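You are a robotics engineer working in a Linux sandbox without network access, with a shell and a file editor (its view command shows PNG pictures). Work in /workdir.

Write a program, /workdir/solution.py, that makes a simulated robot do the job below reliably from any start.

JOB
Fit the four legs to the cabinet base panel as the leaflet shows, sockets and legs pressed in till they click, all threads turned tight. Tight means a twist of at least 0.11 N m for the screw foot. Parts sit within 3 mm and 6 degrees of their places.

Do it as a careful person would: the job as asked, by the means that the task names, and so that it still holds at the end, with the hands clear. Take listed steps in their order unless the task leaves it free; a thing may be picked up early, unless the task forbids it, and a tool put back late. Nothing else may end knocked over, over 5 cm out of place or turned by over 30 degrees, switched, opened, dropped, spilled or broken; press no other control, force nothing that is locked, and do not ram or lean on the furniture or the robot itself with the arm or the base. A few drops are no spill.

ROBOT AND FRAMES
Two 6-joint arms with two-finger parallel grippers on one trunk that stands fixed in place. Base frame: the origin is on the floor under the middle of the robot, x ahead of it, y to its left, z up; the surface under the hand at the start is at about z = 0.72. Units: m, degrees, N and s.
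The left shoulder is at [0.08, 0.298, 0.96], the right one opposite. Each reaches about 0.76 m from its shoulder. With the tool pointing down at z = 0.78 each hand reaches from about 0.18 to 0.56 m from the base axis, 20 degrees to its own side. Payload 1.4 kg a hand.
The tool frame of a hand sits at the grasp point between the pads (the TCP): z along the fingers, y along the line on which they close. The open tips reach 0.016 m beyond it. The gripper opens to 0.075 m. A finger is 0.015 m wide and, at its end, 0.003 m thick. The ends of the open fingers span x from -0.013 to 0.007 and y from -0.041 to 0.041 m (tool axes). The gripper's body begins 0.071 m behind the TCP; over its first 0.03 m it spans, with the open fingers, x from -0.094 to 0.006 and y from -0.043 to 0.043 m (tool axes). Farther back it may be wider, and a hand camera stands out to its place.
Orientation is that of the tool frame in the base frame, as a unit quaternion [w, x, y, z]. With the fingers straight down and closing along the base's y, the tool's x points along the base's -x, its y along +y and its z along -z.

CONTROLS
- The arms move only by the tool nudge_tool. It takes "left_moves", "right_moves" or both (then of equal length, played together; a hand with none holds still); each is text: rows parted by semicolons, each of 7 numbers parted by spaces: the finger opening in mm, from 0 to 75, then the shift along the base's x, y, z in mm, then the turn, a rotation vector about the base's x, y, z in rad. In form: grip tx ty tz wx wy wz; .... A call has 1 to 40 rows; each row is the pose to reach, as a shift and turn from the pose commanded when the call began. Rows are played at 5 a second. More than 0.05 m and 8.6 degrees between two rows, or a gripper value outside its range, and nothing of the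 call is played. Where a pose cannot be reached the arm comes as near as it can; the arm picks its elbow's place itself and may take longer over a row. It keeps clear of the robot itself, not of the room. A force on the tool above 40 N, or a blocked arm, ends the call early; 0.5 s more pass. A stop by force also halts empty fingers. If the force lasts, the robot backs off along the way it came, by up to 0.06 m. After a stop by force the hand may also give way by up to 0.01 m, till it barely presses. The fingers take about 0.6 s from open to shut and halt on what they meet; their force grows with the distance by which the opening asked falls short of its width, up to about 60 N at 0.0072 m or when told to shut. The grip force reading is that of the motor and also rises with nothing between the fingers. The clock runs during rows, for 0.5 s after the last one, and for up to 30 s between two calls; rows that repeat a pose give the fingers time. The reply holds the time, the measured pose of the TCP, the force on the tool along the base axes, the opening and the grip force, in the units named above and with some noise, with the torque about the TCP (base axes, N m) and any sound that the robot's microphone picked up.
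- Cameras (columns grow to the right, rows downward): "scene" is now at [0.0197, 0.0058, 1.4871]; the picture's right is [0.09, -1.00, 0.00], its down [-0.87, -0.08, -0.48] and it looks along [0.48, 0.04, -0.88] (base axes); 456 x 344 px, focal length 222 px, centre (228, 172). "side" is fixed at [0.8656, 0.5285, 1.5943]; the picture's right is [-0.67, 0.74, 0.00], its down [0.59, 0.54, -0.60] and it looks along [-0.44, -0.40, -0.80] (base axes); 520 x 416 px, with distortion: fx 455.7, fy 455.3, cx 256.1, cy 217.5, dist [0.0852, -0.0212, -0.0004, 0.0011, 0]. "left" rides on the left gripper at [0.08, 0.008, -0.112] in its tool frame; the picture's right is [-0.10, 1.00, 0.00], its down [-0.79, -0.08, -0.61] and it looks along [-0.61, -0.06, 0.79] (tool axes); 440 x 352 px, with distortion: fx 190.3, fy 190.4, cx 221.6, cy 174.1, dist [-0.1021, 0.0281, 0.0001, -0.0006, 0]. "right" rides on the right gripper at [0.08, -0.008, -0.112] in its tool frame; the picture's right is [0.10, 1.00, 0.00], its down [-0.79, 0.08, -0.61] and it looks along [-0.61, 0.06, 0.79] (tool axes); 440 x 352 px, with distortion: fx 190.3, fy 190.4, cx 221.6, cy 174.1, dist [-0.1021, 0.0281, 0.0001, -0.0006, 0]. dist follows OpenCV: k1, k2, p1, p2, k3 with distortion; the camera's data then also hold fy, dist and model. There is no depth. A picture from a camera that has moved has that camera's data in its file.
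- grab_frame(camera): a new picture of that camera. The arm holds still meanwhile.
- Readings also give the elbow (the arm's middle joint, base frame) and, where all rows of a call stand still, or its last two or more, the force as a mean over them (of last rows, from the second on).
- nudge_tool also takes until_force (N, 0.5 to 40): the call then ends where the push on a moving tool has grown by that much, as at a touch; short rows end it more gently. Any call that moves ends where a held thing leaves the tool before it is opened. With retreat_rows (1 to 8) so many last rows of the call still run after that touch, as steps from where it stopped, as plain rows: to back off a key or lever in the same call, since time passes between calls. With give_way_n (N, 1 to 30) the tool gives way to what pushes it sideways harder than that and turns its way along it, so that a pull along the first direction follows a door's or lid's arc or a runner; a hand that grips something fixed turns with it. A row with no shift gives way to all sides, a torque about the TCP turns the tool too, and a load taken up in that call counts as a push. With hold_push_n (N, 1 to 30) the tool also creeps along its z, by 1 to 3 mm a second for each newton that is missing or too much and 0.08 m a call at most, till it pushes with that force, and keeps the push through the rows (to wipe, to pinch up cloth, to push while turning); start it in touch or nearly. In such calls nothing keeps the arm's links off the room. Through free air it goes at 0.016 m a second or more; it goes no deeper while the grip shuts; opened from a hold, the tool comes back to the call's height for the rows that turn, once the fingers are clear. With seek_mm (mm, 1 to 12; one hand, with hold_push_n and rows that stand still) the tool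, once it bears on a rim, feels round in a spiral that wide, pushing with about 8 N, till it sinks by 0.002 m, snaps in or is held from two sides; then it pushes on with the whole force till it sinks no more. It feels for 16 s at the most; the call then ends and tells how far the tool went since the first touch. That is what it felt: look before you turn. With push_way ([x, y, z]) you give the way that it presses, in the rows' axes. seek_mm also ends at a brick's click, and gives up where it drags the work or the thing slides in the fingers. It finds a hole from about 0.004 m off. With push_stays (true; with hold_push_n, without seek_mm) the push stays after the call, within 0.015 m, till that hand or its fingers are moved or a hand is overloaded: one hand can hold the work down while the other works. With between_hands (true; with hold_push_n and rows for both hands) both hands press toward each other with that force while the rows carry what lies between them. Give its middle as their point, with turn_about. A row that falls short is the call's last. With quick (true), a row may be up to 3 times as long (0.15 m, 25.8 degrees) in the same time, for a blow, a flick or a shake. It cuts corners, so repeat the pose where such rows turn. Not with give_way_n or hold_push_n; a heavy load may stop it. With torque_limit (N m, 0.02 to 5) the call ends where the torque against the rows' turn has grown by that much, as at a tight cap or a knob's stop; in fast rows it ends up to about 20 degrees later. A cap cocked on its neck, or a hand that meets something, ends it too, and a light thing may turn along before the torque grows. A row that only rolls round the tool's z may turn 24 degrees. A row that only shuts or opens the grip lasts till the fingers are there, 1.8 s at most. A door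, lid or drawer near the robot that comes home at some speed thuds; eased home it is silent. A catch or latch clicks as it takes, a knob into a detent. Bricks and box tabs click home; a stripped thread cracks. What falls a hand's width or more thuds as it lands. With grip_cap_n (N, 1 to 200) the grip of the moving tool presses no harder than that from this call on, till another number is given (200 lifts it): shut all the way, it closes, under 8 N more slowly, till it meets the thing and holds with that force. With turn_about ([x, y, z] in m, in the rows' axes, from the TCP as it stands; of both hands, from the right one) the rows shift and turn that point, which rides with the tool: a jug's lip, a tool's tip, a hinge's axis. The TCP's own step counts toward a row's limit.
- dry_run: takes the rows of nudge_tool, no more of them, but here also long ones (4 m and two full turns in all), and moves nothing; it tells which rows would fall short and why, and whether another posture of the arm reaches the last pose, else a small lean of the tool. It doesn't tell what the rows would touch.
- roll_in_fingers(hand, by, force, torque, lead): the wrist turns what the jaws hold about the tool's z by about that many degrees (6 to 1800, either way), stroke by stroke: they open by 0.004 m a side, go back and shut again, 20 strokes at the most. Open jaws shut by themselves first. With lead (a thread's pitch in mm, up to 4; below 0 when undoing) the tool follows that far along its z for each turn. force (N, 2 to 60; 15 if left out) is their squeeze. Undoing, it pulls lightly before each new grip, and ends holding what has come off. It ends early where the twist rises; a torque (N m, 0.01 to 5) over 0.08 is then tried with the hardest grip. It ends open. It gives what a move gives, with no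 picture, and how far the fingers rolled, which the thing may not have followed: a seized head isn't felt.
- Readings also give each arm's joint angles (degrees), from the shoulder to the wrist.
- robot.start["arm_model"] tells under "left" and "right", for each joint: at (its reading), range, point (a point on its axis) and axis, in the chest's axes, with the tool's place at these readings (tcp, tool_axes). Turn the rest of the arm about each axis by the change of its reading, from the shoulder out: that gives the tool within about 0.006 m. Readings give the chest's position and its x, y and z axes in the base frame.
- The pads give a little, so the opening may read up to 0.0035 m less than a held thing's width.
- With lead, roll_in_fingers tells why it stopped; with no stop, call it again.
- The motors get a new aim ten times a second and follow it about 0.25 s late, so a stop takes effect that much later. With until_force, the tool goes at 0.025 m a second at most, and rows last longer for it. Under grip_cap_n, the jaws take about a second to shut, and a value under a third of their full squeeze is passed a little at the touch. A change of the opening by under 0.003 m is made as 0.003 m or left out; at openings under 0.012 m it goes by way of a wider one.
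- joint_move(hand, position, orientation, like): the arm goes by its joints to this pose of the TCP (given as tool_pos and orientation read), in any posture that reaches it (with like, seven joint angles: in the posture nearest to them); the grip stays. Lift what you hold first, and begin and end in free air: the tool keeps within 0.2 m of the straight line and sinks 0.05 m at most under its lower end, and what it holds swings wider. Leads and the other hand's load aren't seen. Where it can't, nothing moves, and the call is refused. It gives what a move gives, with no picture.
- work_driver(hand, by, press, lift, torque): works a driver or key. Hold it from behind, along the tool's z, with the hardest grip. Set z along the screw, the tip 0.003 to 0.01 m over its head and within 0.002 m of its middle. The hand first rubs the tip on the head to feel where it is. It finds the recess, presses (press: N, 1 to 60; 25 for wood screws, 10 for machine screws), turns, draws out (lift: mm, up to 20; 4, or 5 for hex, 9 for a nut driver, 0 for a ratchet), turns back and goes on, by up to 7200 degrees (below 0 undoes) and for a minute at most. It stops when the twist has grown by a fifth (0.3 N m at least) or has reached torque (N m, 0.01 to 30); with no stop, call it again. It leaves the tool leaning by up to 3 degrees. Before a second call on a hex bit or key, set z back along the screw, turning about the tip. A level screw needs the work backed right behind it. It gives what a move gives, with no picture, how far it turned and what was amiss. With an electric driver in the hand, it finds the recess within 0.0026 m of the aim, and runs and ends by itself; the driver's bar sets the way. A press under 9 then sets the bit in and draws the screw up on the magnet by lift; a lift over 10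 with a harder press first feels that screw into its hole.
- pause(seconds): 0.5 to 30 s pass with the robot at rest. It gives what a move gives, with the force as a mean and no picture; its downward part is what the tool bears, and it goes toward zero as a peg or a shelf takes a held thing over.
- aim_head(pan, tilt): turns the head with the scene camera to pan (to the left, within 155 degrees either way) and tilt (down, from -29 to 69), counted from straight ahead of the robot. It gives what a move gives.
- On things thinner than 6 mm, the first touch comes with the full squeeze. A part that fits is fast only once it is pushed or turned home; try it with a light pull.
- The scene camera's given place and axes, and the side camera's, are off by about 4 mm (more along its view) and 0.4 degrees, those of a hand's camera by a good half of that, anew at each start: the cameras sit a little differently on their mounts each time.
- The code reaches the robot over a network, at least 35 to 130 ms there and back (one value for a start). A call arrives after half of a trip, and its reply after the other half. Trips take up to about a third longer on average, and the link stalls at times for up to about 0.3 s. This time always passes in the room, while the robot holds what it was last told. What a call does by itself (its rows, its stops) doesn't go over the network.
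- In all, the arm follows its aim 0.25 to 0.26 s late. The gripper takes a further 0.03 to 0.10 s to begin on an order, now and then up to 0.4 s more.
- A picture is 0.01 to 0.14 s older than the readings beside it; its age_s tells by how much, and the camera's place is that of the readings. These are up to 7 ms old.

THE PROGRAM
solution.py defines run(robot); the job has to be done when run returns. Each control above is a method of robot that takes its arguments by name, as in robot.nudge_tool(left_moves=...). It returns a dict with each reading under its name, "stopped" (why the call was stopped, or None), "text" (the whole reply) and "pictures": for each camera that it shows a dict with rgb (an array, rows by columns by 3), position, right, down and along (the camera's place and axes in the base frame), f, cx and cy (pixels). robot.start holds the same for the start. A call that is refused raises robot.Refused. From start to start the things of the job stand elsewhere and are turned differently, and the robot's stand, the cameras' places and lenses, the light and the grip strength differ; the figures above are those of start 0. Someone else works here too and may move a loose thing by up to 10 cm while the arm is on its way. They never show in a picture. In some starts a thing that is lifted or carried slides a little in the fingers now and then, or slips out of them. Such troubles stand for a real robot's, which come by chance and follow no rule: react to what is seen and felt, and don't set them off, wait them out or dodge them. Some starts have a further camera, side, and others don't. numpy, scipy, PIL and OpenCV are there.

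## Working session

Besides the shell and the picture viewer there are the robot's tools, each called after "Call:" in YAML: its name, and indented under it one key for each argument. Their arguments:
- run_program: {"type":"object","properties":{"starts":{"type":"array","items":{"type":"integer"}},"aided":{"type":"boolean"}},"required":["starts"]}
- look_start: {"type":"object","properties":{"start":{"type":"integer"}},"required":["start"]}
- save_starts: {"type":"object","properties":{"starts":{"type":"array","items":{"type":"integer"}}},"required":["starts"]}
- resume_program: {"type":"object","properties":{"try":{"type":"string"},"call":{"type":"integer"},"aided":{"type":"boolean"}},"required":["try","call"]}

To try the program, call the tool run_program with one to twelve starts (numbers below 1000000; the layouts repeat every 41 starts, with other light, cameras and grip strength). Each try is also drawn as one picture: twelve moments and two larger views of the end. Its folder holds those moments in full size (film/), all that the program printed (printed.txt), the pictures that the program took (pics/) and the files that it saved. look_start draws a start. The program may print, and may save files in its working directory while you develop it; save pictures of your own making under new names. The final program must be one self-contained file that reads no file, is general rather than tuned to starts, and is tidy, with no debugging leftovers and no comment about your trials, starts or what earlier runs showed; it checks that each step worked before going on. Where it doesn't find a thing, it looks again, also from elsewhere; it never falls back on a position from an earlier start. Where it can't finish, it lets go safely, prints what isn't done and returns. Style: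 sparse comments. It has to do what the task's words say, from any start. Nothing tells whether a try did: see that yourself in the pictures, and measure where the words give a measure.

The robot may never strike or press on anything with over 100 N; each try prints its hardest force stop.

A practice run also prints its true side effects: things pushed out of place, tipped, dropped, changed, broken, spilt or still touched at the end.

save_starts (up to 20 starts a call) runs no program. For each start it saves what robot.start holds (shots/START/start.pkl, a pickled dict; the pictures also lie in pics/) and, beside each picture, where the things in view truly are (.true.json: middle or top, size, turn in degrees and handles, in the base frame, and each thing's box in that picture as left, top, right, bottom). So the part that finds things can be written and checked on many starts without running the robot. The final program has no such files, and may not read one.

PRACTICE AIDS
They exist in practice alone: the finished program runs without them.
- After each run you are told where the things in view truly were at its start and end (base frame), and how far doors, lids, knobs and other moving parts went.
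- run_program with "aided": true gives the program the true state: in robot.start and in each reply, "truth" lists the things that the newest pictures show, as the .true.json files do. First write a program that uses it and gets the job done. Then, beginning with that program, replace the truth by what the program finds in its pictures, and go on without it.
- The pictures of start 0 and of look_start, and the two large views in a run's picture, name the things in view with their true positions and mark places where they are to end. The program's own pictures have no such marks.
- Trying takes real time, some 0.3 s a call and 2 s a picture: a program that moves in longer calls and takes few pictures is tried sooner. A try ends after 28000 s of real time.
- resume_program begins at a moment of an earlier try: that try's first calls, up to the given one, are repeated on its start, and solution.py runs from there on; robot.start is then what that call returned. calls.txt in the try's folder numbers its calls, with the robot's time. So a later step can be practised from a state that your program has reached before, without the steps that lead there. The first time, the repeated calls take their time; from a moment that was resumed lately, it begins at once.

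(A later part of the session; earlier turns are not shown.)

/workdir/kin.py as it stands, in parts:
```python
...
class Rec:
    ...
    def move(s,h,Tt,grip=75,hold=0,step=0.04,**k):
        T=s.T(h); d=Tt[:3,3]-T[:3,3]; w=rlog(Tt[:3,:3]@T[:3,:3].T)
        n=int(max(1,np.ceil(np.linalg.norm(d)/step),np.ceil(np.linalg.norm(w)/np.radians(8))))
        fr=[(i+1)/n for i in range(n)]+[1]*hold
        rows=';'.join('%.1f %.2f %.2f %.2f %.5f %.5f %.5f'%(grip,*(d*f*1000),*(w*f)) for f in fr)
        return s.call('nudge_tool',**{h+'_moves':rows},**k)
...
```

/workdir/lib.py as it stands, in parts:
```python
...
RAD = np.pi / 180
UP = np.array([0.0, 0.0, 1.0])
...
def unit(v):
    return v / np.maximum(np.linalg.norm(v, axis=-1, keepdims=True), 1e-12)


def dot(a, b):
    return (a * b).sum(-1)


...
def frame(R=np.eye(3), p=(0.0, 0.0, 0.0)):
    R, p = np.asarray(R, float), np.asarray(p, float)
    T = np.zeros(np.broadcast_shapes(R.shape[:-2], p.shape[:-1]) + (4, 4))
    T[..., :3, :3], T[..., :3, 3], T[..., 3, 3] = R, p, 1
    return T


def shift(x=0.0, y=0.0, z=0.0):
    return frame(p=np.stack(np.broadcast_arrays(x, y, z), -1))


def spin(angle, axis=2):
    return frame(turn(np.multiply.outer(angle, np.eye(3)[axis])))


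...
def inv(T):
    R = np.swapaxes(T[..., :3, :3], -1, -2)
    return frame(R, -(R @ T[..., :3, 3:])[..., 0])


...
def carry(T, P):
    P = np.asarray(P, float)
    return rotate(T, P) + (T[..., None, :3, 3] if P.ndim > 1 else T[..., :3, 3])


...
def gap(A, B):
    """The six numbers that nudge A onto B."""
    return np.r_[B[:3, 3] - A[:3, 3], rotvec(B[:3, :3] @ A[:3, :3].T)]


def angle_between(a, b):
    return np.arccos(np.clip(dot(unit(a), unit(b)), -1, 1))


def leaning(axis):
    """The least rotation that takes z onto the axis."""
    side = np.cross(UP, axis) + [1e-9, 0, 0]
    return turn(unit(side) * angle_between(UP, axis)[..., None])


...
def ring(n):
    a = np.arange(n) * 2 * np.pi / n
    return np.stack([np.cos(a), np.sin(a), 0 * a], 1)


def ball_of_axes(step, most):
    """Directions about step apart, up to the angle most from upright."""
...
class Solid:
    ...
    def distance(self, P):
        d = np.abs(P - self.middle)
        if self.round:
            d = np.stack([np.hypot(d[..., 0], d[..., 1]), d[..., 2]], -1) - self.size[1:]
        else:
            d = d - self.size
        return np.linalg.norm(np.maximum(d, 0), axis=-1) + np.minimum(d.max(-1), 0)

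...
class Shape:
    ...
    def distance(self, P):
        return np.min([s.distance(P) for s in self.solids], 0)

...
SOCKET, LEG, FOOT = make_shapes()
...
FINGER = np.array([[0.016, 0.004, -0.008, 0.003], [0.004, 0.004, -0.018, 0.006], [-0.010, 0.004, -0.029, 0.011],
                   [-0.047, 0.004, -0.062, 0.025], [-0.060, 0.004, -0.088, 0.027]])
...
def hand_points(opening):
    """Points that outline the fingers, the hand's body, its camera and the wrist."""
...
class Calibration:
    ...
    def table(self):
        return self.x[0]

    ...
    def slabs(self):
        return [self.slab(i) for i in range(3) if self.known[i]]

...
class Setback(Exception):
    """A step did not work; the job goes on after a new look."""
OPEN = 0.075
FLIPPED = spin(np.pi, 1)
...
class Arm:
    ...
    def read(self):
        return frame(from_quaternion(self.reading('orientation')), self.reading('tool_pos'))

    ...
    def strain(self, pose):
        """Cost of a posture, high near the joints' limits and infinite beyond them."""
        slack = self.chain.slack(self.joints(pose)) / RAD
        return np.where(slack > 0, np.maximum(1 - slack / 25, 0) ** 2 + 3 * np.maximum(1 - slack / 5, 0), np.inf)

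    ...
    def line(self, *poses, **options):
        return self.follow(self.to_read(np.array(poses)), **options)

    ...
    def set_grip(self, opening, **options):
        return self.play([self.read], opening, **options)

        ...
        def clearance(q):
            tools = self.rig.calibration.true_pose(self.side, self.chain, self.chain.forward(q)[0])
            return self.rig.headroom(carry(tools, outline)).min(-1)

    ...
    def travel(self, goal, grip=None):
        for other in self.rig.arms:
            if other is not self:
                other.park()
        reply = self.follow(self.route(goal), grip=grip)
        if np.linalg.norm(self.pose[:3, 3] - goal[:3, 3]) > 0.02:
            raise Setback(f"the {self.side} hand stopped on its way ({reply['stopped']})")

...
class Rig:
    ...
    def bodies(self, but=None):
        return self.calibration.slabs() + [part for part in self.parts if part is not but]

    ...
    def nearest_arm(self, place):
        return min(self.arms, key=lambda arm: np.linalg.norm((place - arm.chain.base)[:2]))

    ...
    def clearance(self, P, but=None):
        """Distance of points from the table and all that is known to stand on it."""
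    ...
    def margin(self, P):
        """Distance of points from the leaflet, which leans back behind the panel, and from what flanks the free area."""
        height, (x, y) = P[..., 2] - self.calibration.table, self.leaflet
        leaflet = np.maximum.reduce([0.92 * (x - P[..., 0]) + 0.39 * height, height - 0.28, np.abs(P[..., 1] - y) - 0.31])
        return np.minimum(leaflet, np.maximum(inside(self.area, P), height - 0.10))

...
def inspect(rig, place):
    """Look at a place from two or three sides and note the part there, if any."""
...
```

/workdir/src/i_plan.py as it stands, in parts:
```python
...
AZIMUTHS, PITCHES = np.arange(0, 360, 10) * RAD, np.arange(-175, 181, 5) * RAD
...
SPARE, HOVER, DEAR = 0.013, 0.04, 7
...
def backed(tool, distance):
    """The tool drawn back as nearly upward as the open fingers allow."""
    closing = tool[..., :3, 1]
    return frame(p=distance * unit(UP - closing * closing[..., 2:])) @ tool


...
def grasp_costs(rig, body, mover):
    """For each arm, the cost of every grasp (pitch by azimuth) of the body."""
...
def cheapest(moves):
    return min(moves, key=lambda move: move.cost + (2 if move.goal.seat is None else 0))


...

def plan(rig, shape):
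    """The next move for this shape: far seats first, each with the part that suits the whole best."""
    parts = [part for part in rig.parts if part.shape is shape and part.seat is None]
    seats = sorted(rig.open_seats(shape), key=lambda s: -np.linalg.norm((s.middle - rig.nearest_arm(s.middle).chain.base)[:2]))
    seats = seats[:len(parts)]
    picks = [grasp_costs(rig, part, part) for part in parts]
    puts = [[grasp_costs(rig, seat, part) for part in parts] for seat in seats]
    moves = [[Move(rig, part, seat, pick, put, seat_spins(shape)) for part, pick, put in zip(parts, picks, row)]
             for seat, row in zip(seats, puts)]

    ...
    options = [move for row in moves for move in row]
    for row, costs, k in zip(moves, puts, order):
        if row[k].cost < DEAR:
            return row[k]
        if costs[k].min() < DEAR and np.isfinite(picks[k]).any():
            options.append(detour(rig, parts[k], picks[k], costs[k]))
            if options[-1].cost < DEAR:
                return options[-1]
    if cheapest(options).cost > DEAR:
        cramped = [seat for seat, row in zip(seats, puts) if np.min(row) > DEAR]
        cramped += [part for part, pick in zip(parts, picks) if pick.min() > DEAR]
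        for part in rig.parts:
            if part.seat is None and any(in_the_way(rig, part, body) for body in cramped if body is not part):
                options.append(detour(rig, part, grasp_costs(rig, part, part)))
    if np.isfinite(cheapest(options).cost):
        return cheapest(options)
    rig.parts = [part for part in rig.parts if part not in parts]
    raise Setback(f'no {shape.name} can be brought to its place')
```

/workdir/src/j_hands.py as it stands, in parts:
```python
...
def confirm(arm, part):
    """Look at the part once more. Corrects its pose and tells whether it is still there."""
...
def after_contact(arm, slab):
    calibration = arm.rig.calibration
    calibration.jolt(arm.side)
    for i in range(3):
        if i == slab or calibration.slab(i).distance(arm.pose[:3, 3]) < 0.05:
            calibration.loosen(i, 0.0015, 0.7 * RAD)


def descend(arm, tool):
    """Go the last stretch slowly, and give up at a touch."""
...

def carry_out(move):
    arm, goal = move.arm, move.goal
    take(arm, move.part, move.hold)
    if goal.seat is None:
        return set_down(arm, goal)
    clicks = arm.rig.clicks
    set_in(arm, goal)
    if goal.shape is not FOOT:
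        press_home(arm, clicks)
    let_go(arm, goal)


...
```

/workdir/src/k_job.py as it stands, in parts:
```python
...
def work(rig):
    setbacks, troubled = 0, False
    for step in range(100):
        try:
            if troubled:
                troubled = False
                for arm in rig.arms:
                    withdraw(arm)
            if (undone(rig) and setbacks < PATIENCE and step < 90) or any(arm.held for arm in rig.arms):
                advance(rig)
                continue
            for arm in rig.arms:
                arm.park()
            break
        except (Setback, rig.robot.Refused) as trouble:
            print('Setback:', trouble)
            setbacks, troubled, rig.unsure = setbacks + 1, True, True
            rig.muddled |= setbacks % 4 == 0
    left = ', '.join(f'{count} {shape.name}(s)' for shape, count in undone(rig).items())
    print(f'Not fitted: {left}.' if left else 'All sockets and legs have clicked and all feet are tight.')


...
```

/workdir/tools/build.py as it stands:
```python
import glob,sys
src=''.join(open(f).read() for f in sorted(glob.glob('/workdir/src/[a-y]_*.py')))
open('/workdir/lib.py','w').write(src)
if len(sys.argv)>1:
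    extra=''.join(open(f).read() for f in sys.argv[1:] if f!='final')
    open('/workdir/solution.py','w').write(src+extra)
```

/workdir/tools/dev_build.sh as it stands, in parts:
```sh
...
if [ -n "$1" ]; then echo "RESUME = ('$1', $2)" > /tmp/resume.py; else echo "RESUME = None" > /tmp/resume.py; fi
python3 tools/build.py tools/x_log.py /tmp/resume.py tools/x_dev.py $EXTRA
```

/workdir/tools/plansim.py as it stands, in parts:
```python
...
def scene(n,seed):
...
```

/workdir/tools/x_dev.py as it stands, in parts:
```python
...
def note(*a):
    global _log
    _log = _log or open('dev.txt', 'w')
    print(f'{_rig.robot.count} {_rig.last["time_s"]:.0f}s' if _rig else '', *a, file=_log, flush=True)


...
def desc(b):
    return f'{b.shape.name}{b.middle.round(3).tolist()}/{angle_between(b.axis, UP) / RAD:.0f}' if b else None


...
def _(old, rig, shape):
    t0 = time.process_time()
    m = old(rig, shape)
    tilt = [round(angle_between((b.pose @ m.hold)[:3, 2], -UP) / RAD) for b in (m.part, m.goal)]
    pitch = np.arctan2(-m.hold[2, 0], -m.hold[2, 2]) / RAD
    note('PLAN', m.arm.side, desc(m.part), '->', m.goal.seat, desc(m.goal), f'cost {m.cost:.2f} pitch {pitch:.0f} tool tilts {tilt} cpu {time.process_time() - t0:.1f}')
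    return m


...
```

```bash
cd /workdir && python3 - <<'E'
p='src/i_plan.py'; s=open(p).read()
s=s.replace('''def plan(rig, shape):
''','''class Push:
    """The best stroke of the shut fingertips, just under a part's top, that moves it toward open table."""

    def __init__(self, rig, part):
        self.arm, self.part, self.cost = rig.nearest_arm(part.middle), part, np.inf
        P, leans = part.surface, frame(leaning(ball_of_axes(15 * RAD, 45 * RAD)))
        tip = P[P[:, 2] > P[:, 2].max() - 0.004].mean(0) - 0.007 * UP
        tools = (shift(*tip) @ leans[:, None] @ spin(AZIMUTHS[::3]) @ FLIPPED @ shift(z=-FINGER[0, 0])).reshape(-1, 4, 4)
        for way in ring(16):
            room = min([body.distance(P + 0.03 * way).min() for body in rig.bodies(part)] + [rig.margin(P + 0.05 * way).min()])
            paths = frame(p=np.outer(np.linspace(-0.035, 0.02, 4), way))[:, None] @ tools
            hand = carry(paths, hand_points(0))
            fits = (rig.clearance(hand, part).min((0, 2)) > 0.003) & (part.distance(hand[0]).min(1) > 0.006) & (room > 0.012)
            cost = np.where(fits, self.arm.strain(paths).max(0) + angle_between(tools[:, :3, 2], -UP), np.inf)
            cost += 100 * max(0.03 - room, 0) + 0.5 + 0.5 * dot(way, unit(part.middle - self.arm.chain.base))
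            if cost.min() < self.cost:
                self.cost, self.path = cost.min(), paths[:, cost.argmin()]


def plan(rig, shape):
''')
s=s.replace('''    if np.isfinite(cheapest(options).cost):
        return cheapest(options)
''','''    if cheapest(options).cost > DEAR:
        for part, pick in zip(parts, picks):
            if pick.min() > DEAR and (push := Push(rig, part)).cost < DEAR:
                return push
    if np.isfinite(cheapest(options).cost):
        return cheapest(options)
''')
open(p,'w').write(s)
p='src/j_hands.py'; s=open(p).read()
s=s.replace('''def carry_out(move):
    arm, goal = move.arm, move.goal
''','''def dislodge(arm, part, path):
    """Ease a part that no grasp fits out of its corner, then see where it has come to rest."""
    place, stroke = part.middle + gap(path[1], path[-1])[:3], inv(part.pose) @ path
    try:
        arm.travel(backed(path[0], HOVER), OPEN)
        if not confirm(arm, part):
            raise Setback(f'the {part.shape.name} is not where it was seen')
        arm.set_grip(0, grip_cap_n=12)
        descend(arm, part.pose @ stroke[0])
        arm.line(part.pose @ stroke[-1], step=0.004, until_force=15)
    finally:
        arm.rig.parts.remove(part)
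    arm.line(backed(arm.pose, HOVER), step=0.015)
    after_contact(arm, part.slab)
    inspect(arm.rig, place)


def carry_out(move):
    if isinstance(move, Push):
        return dislodge(move.arm, move.part, move.path)
    arm, goal = move.arm, move.goal
''')
open(p,'w').write(s)
p='src/k_job.py'; s=open(p).read()
s=s.replace("except (Setback, rig.robot.Refused) as trouble:","except (Setback, rig.robot.Refused, ValueError, cv2.error) as trouble:")
open(p,'w').write(s)
p='tools/x_dev.py'; s=open(p).read()
s=s.replace('''    m = old(rig, shape)
''','''    m = old(rig, shape)
    if isinstance(m, Push):
        note('PLAN push', m.arm.side, desc(m.part), f'cost {m.cost:.2f}', m.path[[0, -1], :3, 3].round(3).tolist())
        return m
''')
open(p,'w').write(s)
E
python3 tools/build.py; cd tools; cat > t54.py <<'E'
from plansim import *
def f(n):
    rig=scene(n,0)
    if rig is None: return None
    feet=[p for p in rig.parts if p.shape is FOOT and 20*RAD<angle_between(p.axis,UP)<80*RAD]
    if not feet: return None
    foot=feet[0]; c=foot.middle; rig.parts=[p for p in rig.parts if p.shape is FOOT]; out=[]
    for a in np.arange(0,360,30)*RAD:
        Rm=(spin(a)@spin(55*RAD,1))[:3,:3]; foot.pose=frame(Rm,c-Rm@FOOT.middle)
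        g=min(s.distance(foot.surface).min() for s in rig.calibration.slabs())
        if g<-.0005: continue
        base=grasp_costs(rig,foot,foot).min()
        if base<7: continue
        t0=time.process_time(); p=Push(rig,foot); d=gap(p.path[0],p.path[-1]) if np.isfinite(p.cost) else np.zeros(3)
        out.append(f'{a/RAD:.0f}:{base:.0f}|{p.cost:.1f}>{np.arctan2(d[1],d[0])/RAD:.0f}')
    return f'{n} '+'  '.join(out)+f' ({time.process_time()-t0:.0f}s)'
if __name__=='__main__':
    from multiprocessing import Pool
    print('\n'.join(r for r in Pool(2).map(f,[2,3,6,7,10,11,16,18,24,25,32],1) if r))
E
OMP_NUM_THREADS=1 python3 t54.py
```

```text
2 90:inf|inf>0  120:11|2.6>67  270:inf|inf>0  300:14|inf>0 (3s)
3 60:13|1.2>22  90:inf|1.2>0  270:inf|1.2>0 (3s)
6 60:12|1.2>22  90:inf|1.2>0  270:inf|1.2>0  300:12|1.2>22 (3s)
7 60:10|1.2>22  90:inf|1.2>22  270:inf|1.7>45  300:11|1.3>45 (3s)
10 60:9|1.3>45  90:inf|1.5>22  120:inf|1.5>22  240:inf|2.0>22  270:inf|1.5>45  300:10|1.3>45 (3s)
11 60:10|2.0>-67  90:inf|2.2>-45  240:inf|2.1>-45  270:inf|1.6>-45  300:11|1.4>-45 (3s)
16 60:12|2.2>-67  90:inf|2.5>-67  120:inf|inf>0  240:inf|3.0>-45  270:inf|2.5>-67  300:12|2.1>-67 (3s)
18 60:9|1.2>45  90:inf|1.6>45  270:inf|1.6>45  300:9|1.2>45 (3s)
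24 0:14|0.9>-135  30:inf|1.2>-135  60:inf|1.3>-135  90:10|1.2>-135  180:11|0.9>-135 (2s)
25 0:inf|1.0>-113  30:inf|1.0>-113  60:inf|1.0>-113  150:8|1.0>-113  180:inf|1.0>-113  210:11|0.8>-135 (2s)
32 60:13|1.5>45  90:inf|1.9>45  270:inf|2.1>45  300:13|2.3>45 (3s)
```

```bash
cd /workdir && ls && wc -l src/*.py && ls runs | tail -20
```

```text
__pycache__
bak
kin.py
lib.py
pics
runs
shots
solution.py
src
start0
tools
v
  222 src/a_geom.py
  216 src/b_shapes.py
  246 src/c_view.py
  194 src/d_calib.py
  219 src/e_arm.py
   86 src/f_scan.py
  109 src/g_rig.py
  170 src/h_survey.py
  185 src/i_plan.py
  313 src/j_hands.py
   81 src/k_job.py
 2041 total
023_start162
024_start152
025_start152
026_start152
027_start168
027_start170
027_start173
027_start175
027_start179
027_start182
027_start183
027_start185
027_start189
027_start192
028_start164
028_start165
028_start194
028_start195
028_start196
028_start201
```

```bash
cd /workdir && cat src/i_plan.py
```

```text
# ---------------------------------------------------------------- planning grasps

PAD = np.array([-0.003, 0.0, 0.006])
AZIMUTHS, PITCHES = np.arange(0, 360, 10) * RAD, np.arange(-175, 181, 5) * RAD
GRIP_DEPTH = {SOCKET: (0.008, 0.012), LEG: (0.018, 0.067), FOOT: (0.0005, 0.0115)}
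REST_TILTS = {SOCKET: (0, 88), LEG: (0, 90), FOOT: (0, 55, 90)}
SPARE, HOVER, DEAR = 0.013, 0.04, 7


def grasp(shape, azimuth, pitch, depth=None):
    """The tool's pose in the part's frame; the fingers close across the part's axis."""
    depth = depth or np.interp(np.abs(pitch), [60 * RAD, 120 * RAD], GRIP_DEPTH[shape])
    return shift(z=-depth) @ spin(azimuth) @ FLIPPED @ spin(-np.asarray(pitch), 1) @ shift(*-PAD)


GRASPS = {shape: grasp(shape, AZIMUTHS[None], PITCHES[:, None]) for shape in SET_HEIGHT}
CROSSWISE = PITCHES[np.abs(np.cos(PITCHES)) < 0.6][::2, None]
GRASPS[LEG] = np.vstack([GRASPS[LEG], grasp(LEG, AZIMUTHS[None], CROSSWISE) @ shift(z=-0.006)]
                        + [grasp(LEG, AZIMUTHS[None], CROSSWISE, depth) for depth in (0.01, LEG_LENGTH - 0.01)])


def backed(tool, distance):
    """The tool drawn back as nearly upward as the open fingers allow."""
    closing = tool[..., :3, 1]
    return frame(p=distance * unit(UP - closing * closing[..., 2:])) @ tool


def hand_cost(rig, arm, body, tools, mover, heights=(0, 0.015, 0.045)):
    """Cost of these tool poses at a body, with the way to them; the mover is the part that the body stands for."""
    tilt = angle_between(tools[..., :3, 2], -UP)
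    near = np.linalg.norm((body.middle - arm.chain.base)[:2]) < 0.8
    cost = np.where(near & (tilt < 62 * RAD), (tilt / (45 * RAD)) ** 2, np.inf)
    live = np.isfinite(cost)
    if live.any():
        cost[live] += np.maximum(*(arm.strain(backed(tools[live], h)) for h in (0, heights[-1])))
    spare = np.full(cost.shape, np.inf)
    for h, wider in [(0, 0)] + [(h, SPARE) for h in heights]:
        live = np.isfinite(cost) & (spare > -0.004)
        if live.any():
            points = hand_points(WIDTH[body.shape] + wider)
            P = carry(backed(tools[live], h), points)
            room = rig.clearance(P, mover)
            if wider:
                room = np.minimum(room, body.distance(P))
            spare[live] = np.minimum(spare[live], (room - 0.001 - 0.08 * np.clip(0.004 - points[:, 2], 0, 0.1)).min(-1))
    return cost + np.where(spare > -0.004, np.interp(spare, [-0.004, -0.0001, 0, 0.004], [2 * DEAR, DEAR, 0.6, 0]), np.inf)


def grasp_costs(rig, body, mover):
    """For each arm, the cost of every grasp (pitch by azimuth) of the body."""
    way = np.vstack([body.surface, body.surface + 0.02 * UP])
    blocked = body is not mover and any(p.distance(way).min() < 0.004 for p in rig.parts if p is not mover and p.seat is None)
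    shallow = 150 * np.linalg.norm(carry(GRASPS[body.shape], PAD)[..., :2], axis=-1)
    costs = np.array([hand_cost(rig, arm, body, body.pose @ GRASPS[body.shape], mover) for arm in rig.arms])
    return costs + (np.inf if blocked else shallow)


def paired(pick, put):
    """Cost of taking and setting down with one grasp, by spin of the goal, arm, pitch and azimuth."""
    return np.array([pick + np.roll(put, -k, -1) for k in range(len(AZIMUTHS))])


def seat_spins(shape):
    """Cost of each spin of a part in its seat: a socket's dowels allow two."""
    return np.where((shape is not SOCKET) | (np.abs(np.sin(AZIMUTHS)) < 1e-6), 0, np.inf)


class Move:
    """The cheapest way to bring a part to a goal with one grasp."""

    def __init__(self, rig, part, goal, pick, put, spins):
        cost = paired(pick, put) + spins[:, None, None, None]
        k, a, i, j = np.unravel_index(cost.argmin(), cost.shape)
        self.cost, self.arm, self.part, self.hold = cost.min(), rig.arms[a], part, GRASPS[part.shape][i, j]
        self.goal = Part(part.shape, goal.pose @ spin(AZIMUTHS[k]), rig.calibration, goal.slab, goal.seat)


def cheapest(moves):
    return min(moves, key=lambda move: move.cost + (2 if move.goal.seat is None else 0))


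def free_spots(rig, mover):
    """Roomy places on the table in easy reach: of each arm, and of both."""
    grid = np.stack(np.meshgrid(np.arange(0.26, 0.62, 0.015), np.arange(-0.65, 0.65, 0.015), rig.calibration.table), -1).reshape(-1, 3)
    room = np.min([body.distance(grid + 0.01 * UP) for body in rig.bodies(mover)] + [inside(rig.area, grid) - 0.03], 0)
    cramp = np.where(room > 0.045, 3 * np.maximum(0.1 - room, 0), np.inf)
    reach = [np.abs(np.linalg.norm((grid - arm.chain.base)[:, :2], axis=1) - 0.33) + 0.1 * np.abs(grid[:, 1] - arm.chain.base[1])
             for arm in rig.arms]
    return [grid[(cramp + r).argmin()] for r in reach + [np.maximum(*reach)]]


def resting(rig, shape, spot, tilt=0.0, heading=0.0):
    pose = spin(heading) @ spin(tilt, 1)
    lowest = rotate(pose @ spin(AZIMUTHS), shape.corners)[..., 2].min()
    return Part(shape, shift(*spot - rotate(pose, shape.middle) * [1, 1, 0] - lowest * UP) @ pose, rig.calibration)


def detour(rig, part, pick, put=None):
    """A move that sets the part down where it can be taken for the goal with these grasp costs."""
    shape, spots, n = part.shape, free_spots(rig, part), len(AZIMUTHS)
    upright = [grasp_costs(rig, resting(rig, shape, spot), part) for spot in spots]
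    moves = []
    for tilt in REST_TILTS[shape]:
        for spot, standing in zip(spots, upright):
            for heading in AZIMUTHS[::4] if tilt else [0]:
                rest = resting(rig, shape, spot, tilt * RAD, heading)
                costs = grasp_costs(rig, rest, part) if tilt else standing
                onward = np.zeros(n)
                if put is not None:
                    direct = paired(costs, put).min((1, 2, 3))
                    onward = np.array([(np.roll(direct, k) + seat_spins(shape)).min() for k in range(n)])
                if tilt:
                    onward = np.minimum(onward, 4 + min(paired(costs, other).min() for other in upright))
                moves.append(Move(rig, part, rest, pick, costs, onward))
        if cheapest(moves).cost < DEAR:
            break
    return cheapest(moves)


def in_the_way(rig, part, body):
    """Whether the hand could get at the body were it not for this part."""
    if np.linalg.norm(part.middle - body.middle) > 0.13:
        return False
    rest = copy(rig)
    rest.parts = [other for other in rig.parts if other is not part]
    return grasp_costs(rest, body, body).min() < DEAR


class Push:
    """The best stroke of the shut fingertips, just under a part's top, that moves it toward open table."""

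    def __init__(self, rig, part):
        self.arm, self.part, self.cost = rig.nearest_arm(part.middle), part, np.inf
        P, leans = part.surface, frame(leaning(ball_of_axes(15 * RAD, 45 * RAD)))
        tip = P[P[:, 2] > P[:, 2].max() - 0.004].mean(0) - 0.007 * UP
        tools = (shift(*tip) @ leans[:, None] @ spin(AZIMUTHS[::3]) @ FLIPPED @ shift(z=-FINGER[0, 0])).reshape(-1, 4, 4)
        for way in ring(16):
            room = min([body.distance(P + 0.03 * way).min() for body in rig.bodies(part)] + [rig.margin(P + 0.05 * way).min()])
            paths = frame(p=np.outer(np.linspace(-0.035, 0.02, 4), way))[:, None] @ tools
            hand = carry(paths, hand_points(0))
            fits = (rig.clearance(hand, part).min((0, 2)) > 0.003) & (part.distance(hand[0]).min(1) > 0.006) & (room > 0.012)
            cost = np.where(fits, self.arm.strain(paths).max(0) + angle_between(tools[:, :3, 2], -UP), np.inf)
            cost += 100 * max(0.03 - room, 0) + 0.5 + 0.5 * dot(way, unit(part.middle - self.arm.chain.base))
            if cost.min() < self.cost:
                self.cost, self.path = cost.min(), paths[:, cost.argmin()]


def plan(rig, shape):
    """The next move for this shape: far seats first, each with the part that suits the whole best."""
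    parts = [part for part in rig.parts if part.shape is shape and part.seat is None]
    seats = sorted(rig.open_seats(shape), key=lambda s: -np.linalg.norm((s.middle - rig.nearest_arm(s.middle).chain.base)[:2]))
    seats = seats[:len(parts)]
    picks = [grasp_costs(rig, part, part) for part in parts]
    puts = [[grasp_costs(rig, seat, part) for part in parts] for seat in seats]
    moves = [[Move(rig, part, seat, pick, put, seat_spins(shape)) for part, pick, put in zip(parts, picks, row)]
             for seat, row in zip(seats, puts)]

    def price(move):
        return min(move.cost, DEAR) + 2 * np.linalg.norm(move.part.middle - move.goal.middle)

    order = min(permutations(range(len(parts)), len(seats)), key=lambda o: sum(price(row[k]) for row, k in zip(moves, o)))
    options = [move for row in moves for move in row]
    for row, costs, k in zip(moves, puts, order):
        if row[k].cost < DEAR:
            return row[k]
        if costs[k].min() < DEAR and np.isfinite(picks[k]).any():
            options.append(detour(rig, parts[k], picks[k], costs[k]))
            if options[-1].cost < DEAR:
                return options[-1]
    if cheapest(options).cost > DEAR:
        cramped = [seat for seat, row in zip(seats, puts) if np.min(row) > DEAR]
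        cramped += [part for part, pick in zip(parts, picks) if pick.min() > DEAR]
        for part in rig.parts:
            if part.seat is None and any(in_the_way(rig, part, body) for body in cramped if body is not part):
                options.append(detour(rig, part, grasp_costs(rig, part, part)))
    if cheapest(options).cost > DEAR:
        for part, pick in zip(parts, picks):
            if pick.min() > DEAR and (push := Push(rig, part)).cost < DEAR:
                return push
    if np.isfinite(cheapest(options).cost):
        return cheapest(options)
    rig.parts = [part for part in rig.parts if part not in parts]
    raise Setback(f'no {shape.name} can be brought to its place')
```

```bash
cd /workdir && cat src/j_hands.py src/k_job.py
```

```text
# ---------------------------------------------------------------- handling

# Where to try a part that lands on the rim: along the camera's line of sight, and across it.
FEELING = 0.0018 * np.array([(0, 0), (1, 0), (-1, 0), (0, 1), (0, -1), (0, 0), (2, 0), (-2, 0),
                             (1.2, 1), (-1.2, -1), (1.2, -1), (-1.2, 1)])


def confirm(arm, part):
    """Look at the part once more. Corrects its pose and tells whether it is still there."""
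    view, body = arm.look(part.slab), Body(part.shape, part.pose)
    prior = close_to(part.pose, 0.001, 0.001, (0.1 if part.plumb else 1) * RAD)
    seen = share(fit_body(body, [view], arm.rig.bodies(part), prior, (6, 4, 3, 2, 2))) > 0.4
    if seen:
        part.pose = body.pose
    return seen


def after_contact(arm, slab):
    calibration = arm.rig.calibration
    calibration.jolt(arm.side)
    for i in range(3):
        if i == slab or calibration.slab(i).distance(arm.pose[:3, 3]) < 0.05:
            calibration.loosen(i, 0.0015, 0.7 * RAD)


def descend(arm, tool):
    """Go the last stretch slowly, and give up at a touch."""
    arm.line(backed(tool, 0.025), step=0.012)
    for force in (12, 18):
        reply = arm.line(tool, step=0.005, until_force=force)
        if not reply['stopped'] or np.linalg.norm(gap(arm.pose, tool)[:3]) < 0.002:
            return arm.settle(tool)
    raise Setback('the fingers met something on their way down')


def comes_free(arm):
    """Pull the held part up a little. Where the panel comes along, put it back."""
    calibration, start, height = arm.rig.calibration, arm.read, arm.pose[2, 3]
    arm.follow([shift(z=0.015) @ start], step=0.003)
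    before = calibration.x.copy(), calibration.cov.copy()
    if share(arm.snap().support.get(0, (20, 20))) > 0.5 and arm.pose[2, 3] > height + 0.009:
        return True
    calibration.x, calibration.cov = before
    arm.follow([start], step=0.003)
    return False


def take(arm, part, hold):
    rig, shape = arm.rig, part.shape
    try:
        for _ in range(2):
            arm.travel(backed(part.pose @ hold, HOVER), WIDTH[shape] + SPARE)
            if not confirm(arm, part):
                raise Setback(f'the {shape.name} is not where it was seen')
            if np.linalg.norm(gap(arm.pose, backed(part.pose @ hold, HOVER))[:3]) < 0.01:
                break
        descend(arm, part.pose @ hold)
        confirm(arm, part)
    finally:
        rig.parts.remove(part)
    arm.settle(part.pose @ hold, 0.001)
    pose = inv(arm.pose) @ part.pose
    arm.set_grip(0, grip_cap_n=200)
    if abs(arm.opening + 0.001 - WIDTH[shape]) > 0.004:
        raise Setback(f'the fingers did not close on the {shape.name} as they should')
    point = carry(pose, hold[:3, 3] * UP)
    centred = shift(y=-point[1]) @ swing(np.cross(pose[:3, 2], unit(pose[:3, 2] * [1, 0, 1])), point)
    arm.held = Body(shape, centred @ pose)
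    after_contact(arm, part.slab)
    place = rig.place_of(part)
    if place and place.seat is not None and not comes_free(arm):
        let_go(arm, place)
        raise Setback(f'the {shape.name} is in its seat already')
    arm.line(shift(z=0.045) @ arm.pose, step=0.012)
    look_in_hand(arm)


def look_in_hand(arm, slab=None):
    """Tell whether the held part shows, and note how it sits: it may have slid or swung, but stays between the pads."""
    view, guess, others = arm.look(slab), arm.held.pose, arm.rig.bodies()
    point = carry(inv(guess), PAD) * UP
    view.held = []

    def fit(start, axes, spread, swung):
        def prior(pose):
            P = inv(view.tool) @ pose
            slide = rotate(view.tool, carry(P, point) - carry(guess, point)) @ axes / spread
            spun = dot(gap(guess, P)[3:], guess[:3, 2]) / (2.5 * RAD)
            return np.r_[slide, (P - guess)[:3, 2] / swung, spun, carry(P, point)[1] / 0.0005, P[1, 2] / (0.7 * RAD)]

        body = Body(arm.held.shape, start)
        return fit_body(body, [view], others, prior, (5, 3, 2, 2)), inv(view.tool) @ body.pose

    sight = leaning(unit(carry(view.tool, PAD) - view.eye))
    held, pose = fit(view.tool @ guess, sight, [0.001, 0.001, 0.0002], 0.2 * RAD)
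    moved = np.linalg.norm(carry(pose, point) - carry(guess, point)) > 0.0015
    for sag, swung in [(0, 0)] + [(s, a) for s in (0, 0.006, 0.012) for a in (0, -12, 12) if s or a]:
        start = shift(z=-sag) @ view.tool @ swing([0, swung * RAD, 0], PAD) @ guess
        slid = fit(start, np.eye(3), [0.0007, 0.0007, 0.004], 4 * RAD)
        if share(slid[0]) > share(held) + (-0.03 if moved else 0.07):
            (held, pose), moved = slid, False
        if share(held) > 0.6:
            break
    if share(held) > 0.35:
        arm.held = Body(arm.held.shape, pose)
    return share(held) > 0.35


def above(arm, goal, height):
    """The tool pose that holds the part so high over its goal."""
    return shift(z=height) @ goal.pose @ inv(arm.held.pose)


def height_over(arm, goal):
    return (arm.pose @ arm.held.pose - goal.pose)[2, 3]


def push_down(arm, force, rows, **options):
    return arm.play([arm.read] * rows, hold_push_n=force, push_way=[0, 0, -1], **options)


def set_in(arm, goal):
    """Lower the held part into its seat; where it lands on the rim, try again a little to one side."""
    entry, clicks = ENTRY[goal.shape], arm.rig.clicks
    arm.travel(above(arm, goal, entry + 0.025))
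    if not look_in_hand(arm, 0):
        raise Setback(f'the {goal.shape.name} cannot be made out in the hand')
    for ahead, aside in FEELING:
        arm.line(above(arm, goal, entry + 0.005), step=0.012)
        look_in_hand(arm, 0)
        sight = unit((goal.middle - carry(arm.pose, arm.mount[:3, 3])) * [1, 1, 0])
        arm.settle(shift(*ahead * sight + aside * np.cross(UP, sight)) @ above(arm, goal, entry + 0.003), 0.0005)
        for force, rows in ((4, 8 + round(entry / 0.003)), (9, 5)):
            push_down(arm, force, rows)
            if height_over(arm, goal) < 0.55 * entry or arm.rig.clicks > clicks:
                return
        arm.line(shift(z=0.02) @ arm.pose, step=0.008)
        after_contact(arm, 0)
    raise Setback(f'the {goal.shape.name} did not go in')


def lean(arm, posture, give, before, force):
    """Go from one downward force to another, each joint led by as much as it will give, so that the push stays plumb."""
    aims = arm.chain.forward(posture + np.outer(np.linspace(before, force, abs(force - before) // 3 + 2), give))[0]
    return arm.play([*aims[1:], aims[-1]], start=aims[0])


def press_home(arm, clicks):
    posture, force = arm.chain.inverse(arm.read), 0
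    give = arm.chain.give(posture, (arm.read @ arm.held.pose)[:3, 3])
    while arm.rig.clicks == clicks and force < 48:
        before, force = force, max(force + 6, 12)
        if lean(arm, posture, give, before, force)['stopped']:
            break
    else:
        lean(arm, posture, give, force, 0)
    push_down(arm, 1, 5)
    if arm.rig.clicks == clicks and comes_free(arm):
        arm.line(shift(z=0.035) @ arm.pose, step=0.008)
        after_contact(arm, 0)
        raise Setback(f'the {arm.held.shape.name} did not click')


def let_go(arm, goal):
    arm.held, goal.fast = None, goal.seat is not None and goal.shape is not FOOT
    arm.rig.parts.append(goal)
    arm.set_grip(WIDTH[goal.shape] + SPARE)
    arm.line(backed(arm.pose, 0.045), step=0.015)
    after_contact(arm, goal.slab)


def set_down(arm, goal):
    """Stand or lay the held part on the table, then see how it has come to rest."""
    arm.travel(above(arm, goal, 0.03))
    look_in_hand(arm)
    if not arm.line(above(arm, goal, 0.005), step=0.005, until_force=18)['stopped']:
        arm.settle(above(arm, goal, 0.004), 0.001)
    push_down(arm, 2, 8)
    let_go(arm, goal)
    arm.rig.parts.remove(goal)
    inspect(arm.rig, goal.middle * [1, 1, 0] + (arm.rig.calibration.table + 0.022) * UP)


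def dislodge(arm, part, path):
    """Ease a part that no grasp fits out of its corner, then see where it has come to rest."""
    place, stroke = part.middle + gap(path[1], path[-1])[:3], inv(part.pose) @ path
    try:
        arm.travel(backed(path[0], HOVER), OPEN)
        if not confirm(arm, part):
            raise Setback(f'the {part.shape.name} is not where it was seen')
        arm.set_grip(0, grip_cap_n=12)
        descend(arm, part.pose @ stroke[0])
        arm.line(part.pose @ stroke[-1], step=0.004, until_force=15)
    finally:
        arm.rig.parts.remove(part)
    arm.line(backed(arm.pose, HOVER), step=0.015)
    after_contact(arm, part.slab)
    inspect(arm.rig, place)


def carry_out(move):
    if isinstance(move, Push):
        return dislodge(move.arm, move.part, move.path)
    arm, goal = move.arm, move.goal
    take(arm, move.part, move.hold)
    if goal.seat is None:
        return set_down(arm, goal)
    clicks = arm.rig.clicks
    set_in(arm, goal)
    if goal.shape is not FOOT:
        press_home(arm, clicks)
    let_go(arm, goal)


# ---------------------------------------------------------------- screwing

THREAD = THREAD_TURNS * 2 * np.pi


def sunk(angle):
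    return shift(z=-LEAD * np.asarray(angle) / (2 * np.pi))


def note_turn(foot, turned):
    foot.pose = sunk(min(turned, THREAD) - min(foot.turned, THREAD)) @ foot.pose
    foot.turned = turned


def best_stroke(rig, foot):
    """Arm, pitch, first azimuth and length of the best clockwise stroke at a foot."""
    step, best = 5 * RAD, (-np.inf, None)
    azimuths, pitches = np.arange(72) * step, np.arange(0, 56, 5) * RAD
    lowest = Body(FOOT, sunk(THREAD - min(foot.turned, THREAD)) @ foot.pose)
    for arm in rig.arms:
        tools = lowest.pose @ shift(z=-0.002) @ grasp(FOOT, azimuths[None], pitches[:, None])
        for pitch, costs in zip(pitches, hand_cost(rig, arm, lowest, tools, foot, (0, 0.012))):
            for low, count in ((low, count) for low in range(72) for count in range(6, 33)):
                worst = costs[np.arange(low, low + count + 1) % 72].max()
                worth = np.log(count) - 0.3 * worst - 1.5 * max(pitch - 42 * RAD, 0)
                if worst < DEAR and worth > best[0]:
                    best = worth, (arm, pitch, (low + count) * step, count * step)
    if best[1] is None:
        raise Setback('no room to turn the foot')
    return best[1]


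def twist(arm, foot, angle, step, torque, drift=0 * UP):
    """Turn the gripped foot clockwise, following its thread. Gives the angle made and whether the twist rose."""
    start, steps = arm.pose, np.linspace(0, angle, 40)[1:]
    poses = frame(p=np.outer(steps, drift)) @ sunk(steps) @ swing(np.outer(-steps, UP), foot.pose[:3, 3]) @ start
    reply = arm.line(*poses, angle=step, torque_limit=torque)
    turned = -gap(start, arm.pose)[5]
    note_turn(foot, foot.turned + turned)
    return turned, 'torque' in str(reply['stopped'])


def thread_left(arm, foot):
    """The angle by which a foot is still to be turned, judged by its height in a picture."""
    view, body = arm.look(0), Body(FOOT, foot.pose)
    home = sunk(THREAD - min(foot.turned, THREAD)) @ foot.pose
    fits = []
    for height in (0, 0.004, 0.008):
        body.pose = shift(z=height) @ home
        held = fit_body(body, [view], arm.rig.bodies(foot), close_to(body.pose, 0.0005, 0.003, 0.2 * RAD), (3, 2, 2))
        fits.append((share(held), (body.pose - home)[2, 3] / LEAD * 2 * np.pi))
    if max(fits)[0] < 0.25:
        arm.rig.parts.remove(foot)
        raise Setback('the foot is not in its leg')
    return max(fits)[1]


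def screw_tight(rig, foot):
    """Turn the foot stroke by stroke till it is down and withstands a second, slow twist."""
    arm, pitch, first, length = best_stroke(rig, foot)
    opening, jams = WIDTH[FOOT] + SPARE + 0.003, 0

    def tool(azimuth):
        return foot.pose @ shift(z=-0.002) @ grasp(FOOT, azimuth, pitch)

    arm.travel(backed(tool(first), 0.025), opening)
    seen = THREAD - thread_left(arm, foot)
    if abs(seen - foot.turned) > 240 * RAD:
        note_turn(foot, max(seen, 0))
    descend(arm, tool(first))
    arm.look(0)
    home = arm.to_read(tool(first))
    while foot.turned < 1.7 * THREAD and jams < 4:
        # The hand's circle is not quite true and may drag the loose panel, so each stroke aims back at where it lay.
        drift = np.clip(gap(arm.to_read(tool(first)), home)[:3], -0.01, 0.01) * [1, 1, 0] / length
        arm.settle(tool(first))
        arm.set_grip(0, grip_cap_n=12)
        if abs(arm.opening - WIDTH[FOOT]) > 0.005:
            arm.set_grip(opening)
            break
        slow = foot.turned + length > THREAD - 30 * RAD
        turned, rose = twist(arm, foot, length, (4 if slow else 8) * RAD, 0.2, drift)
        stuck = False
        if rose and length - turned > 6 * RAD:
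            more, rose = twist(arm, foot, 8 * RAD, 1 * RAD, 0.1)
            turned, stuck = turned + more, rose and more < 3 * RAD
        arm.set_grip(opening)
        after_contact(arm, 0)
        if stuck and thread_left(arm, foot) < (360 if foot.turned > THREAD - 90 * RAD else 120) * RAD:
            foot.fast = True
            arm.line(backed(arm.pose, 0.04), step=0.015)
            return
        jams += stuck
        way_back = np.linspace(turned, 0, 30)
        arm.line(*frame(p=np.outer(way_back, drift)) @ tool(first - way_back))
        arm.look(0)
    raise Setback('the foot does not get tight')


# ---------------------------------------------------------------- the job

PATIENCE = 14


def put_aside(arm):
    """Free the hand of its part on the nearest spot where it can be set down, or failing that right below."""
    rig, shape, options = arm.rig, arm.held.shape, []
    for spot in free_spots(rig, None):
        for tilt in REST_TILTS[shape]:
            for heading in AZIMUTHS[::4] if tilt else [0]:
                rest = resting(rig, shape, spot, tilt * RAD, heading)
                costs = hand_cost(rig, arm, rest, rest.pose @ spin(AZIMUTHS) @ inv(arm.held.pose), None) + tilt
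                options.append((costs.min(), rest.pose @ spin(AZIMUTHS[costs.argmin()])))
    try:
        set_down(arm, Part(shape, min(options, key=lambda option: option[0])[1], rig.calibration))
    finally:
        arm.held = None


def withdraw(arm):
    """Lower anything that the fingers hold unawares till it rests, open them, and come up out of whatever is near."""
    if not arm.held and arm.grip == 0:
        for _ in range(3 if arm.opening > 0.003 else 0):
            height = arm.pose[2, 3]
            push_down(arm, 2, 25)
            if arm.pose[2, 3] > height - 0.05:
                break
        arm.set_grip(WIDTH[FOOT] + SPARE, grip_cap_n=200)
    if not arm.parked and arm.pose[2, 3] < arm.rig.calibration.table + 0.16:
        arm.line(backed(arm.pose, HOVER), step=0.01, until_force=20)


def undone(rig):
    fitted = [part.shape for part in rig.parts if part.fast]
    return {shape: 4 - fitted.count(shape) for shape in SET_HEIGHT if fitted.count(shape) < 4}


def advance(rig):
    """Do the next thing that is due."""
    for arm in rig.arms:
        if arm.held:
            return put_aside(arm)
    if rig.unsure:
        return survey(rig)
    for part in rig.parts:
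        if part.seat is not None and not part.fast:
            return screw_tight(rig, part)
    shape = next(iter(undone(rig)))
    if not any(part.shape is shape and part.seat is None for part in rig.parts):
        raise Setback(f'no {shape.name} is to be seen')
    carry_out(plan(rig, shape))
    rig.unsure = bool(rig.missing())


def work(rig):
    setbacks, troubled = 0, False
    for step in range(100):
        try:
            if troubled:
                troubled = False
                for arm in rig.arms:
                    withdraw(arm)
            if (undone(rig) and setbacks < PATIENCE and step < 90) or any(arm.held for arm in rig.arms):
                advance(rig)
                continue
            for arm in rig.arms:
                arm.park()
            break
        except (Setback, rig.robot.Refused, ValueError, cv2.error) as trouble:
            print('Setback:', trouble)
            setbacks, troubled, rig.unsure = setbacks + 1, True, True
            rig.muddled |= setbacks % 4 == 0
    left = ', '.join(f'{count} {shape.name}(s)' for shape, count in undone(rig).items())
    print(f'Not fitted: {left}.' if left else 'All sockets and legs have clicked and all feet are tight.')


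def run(robot):
    work(Rig(robot))
```

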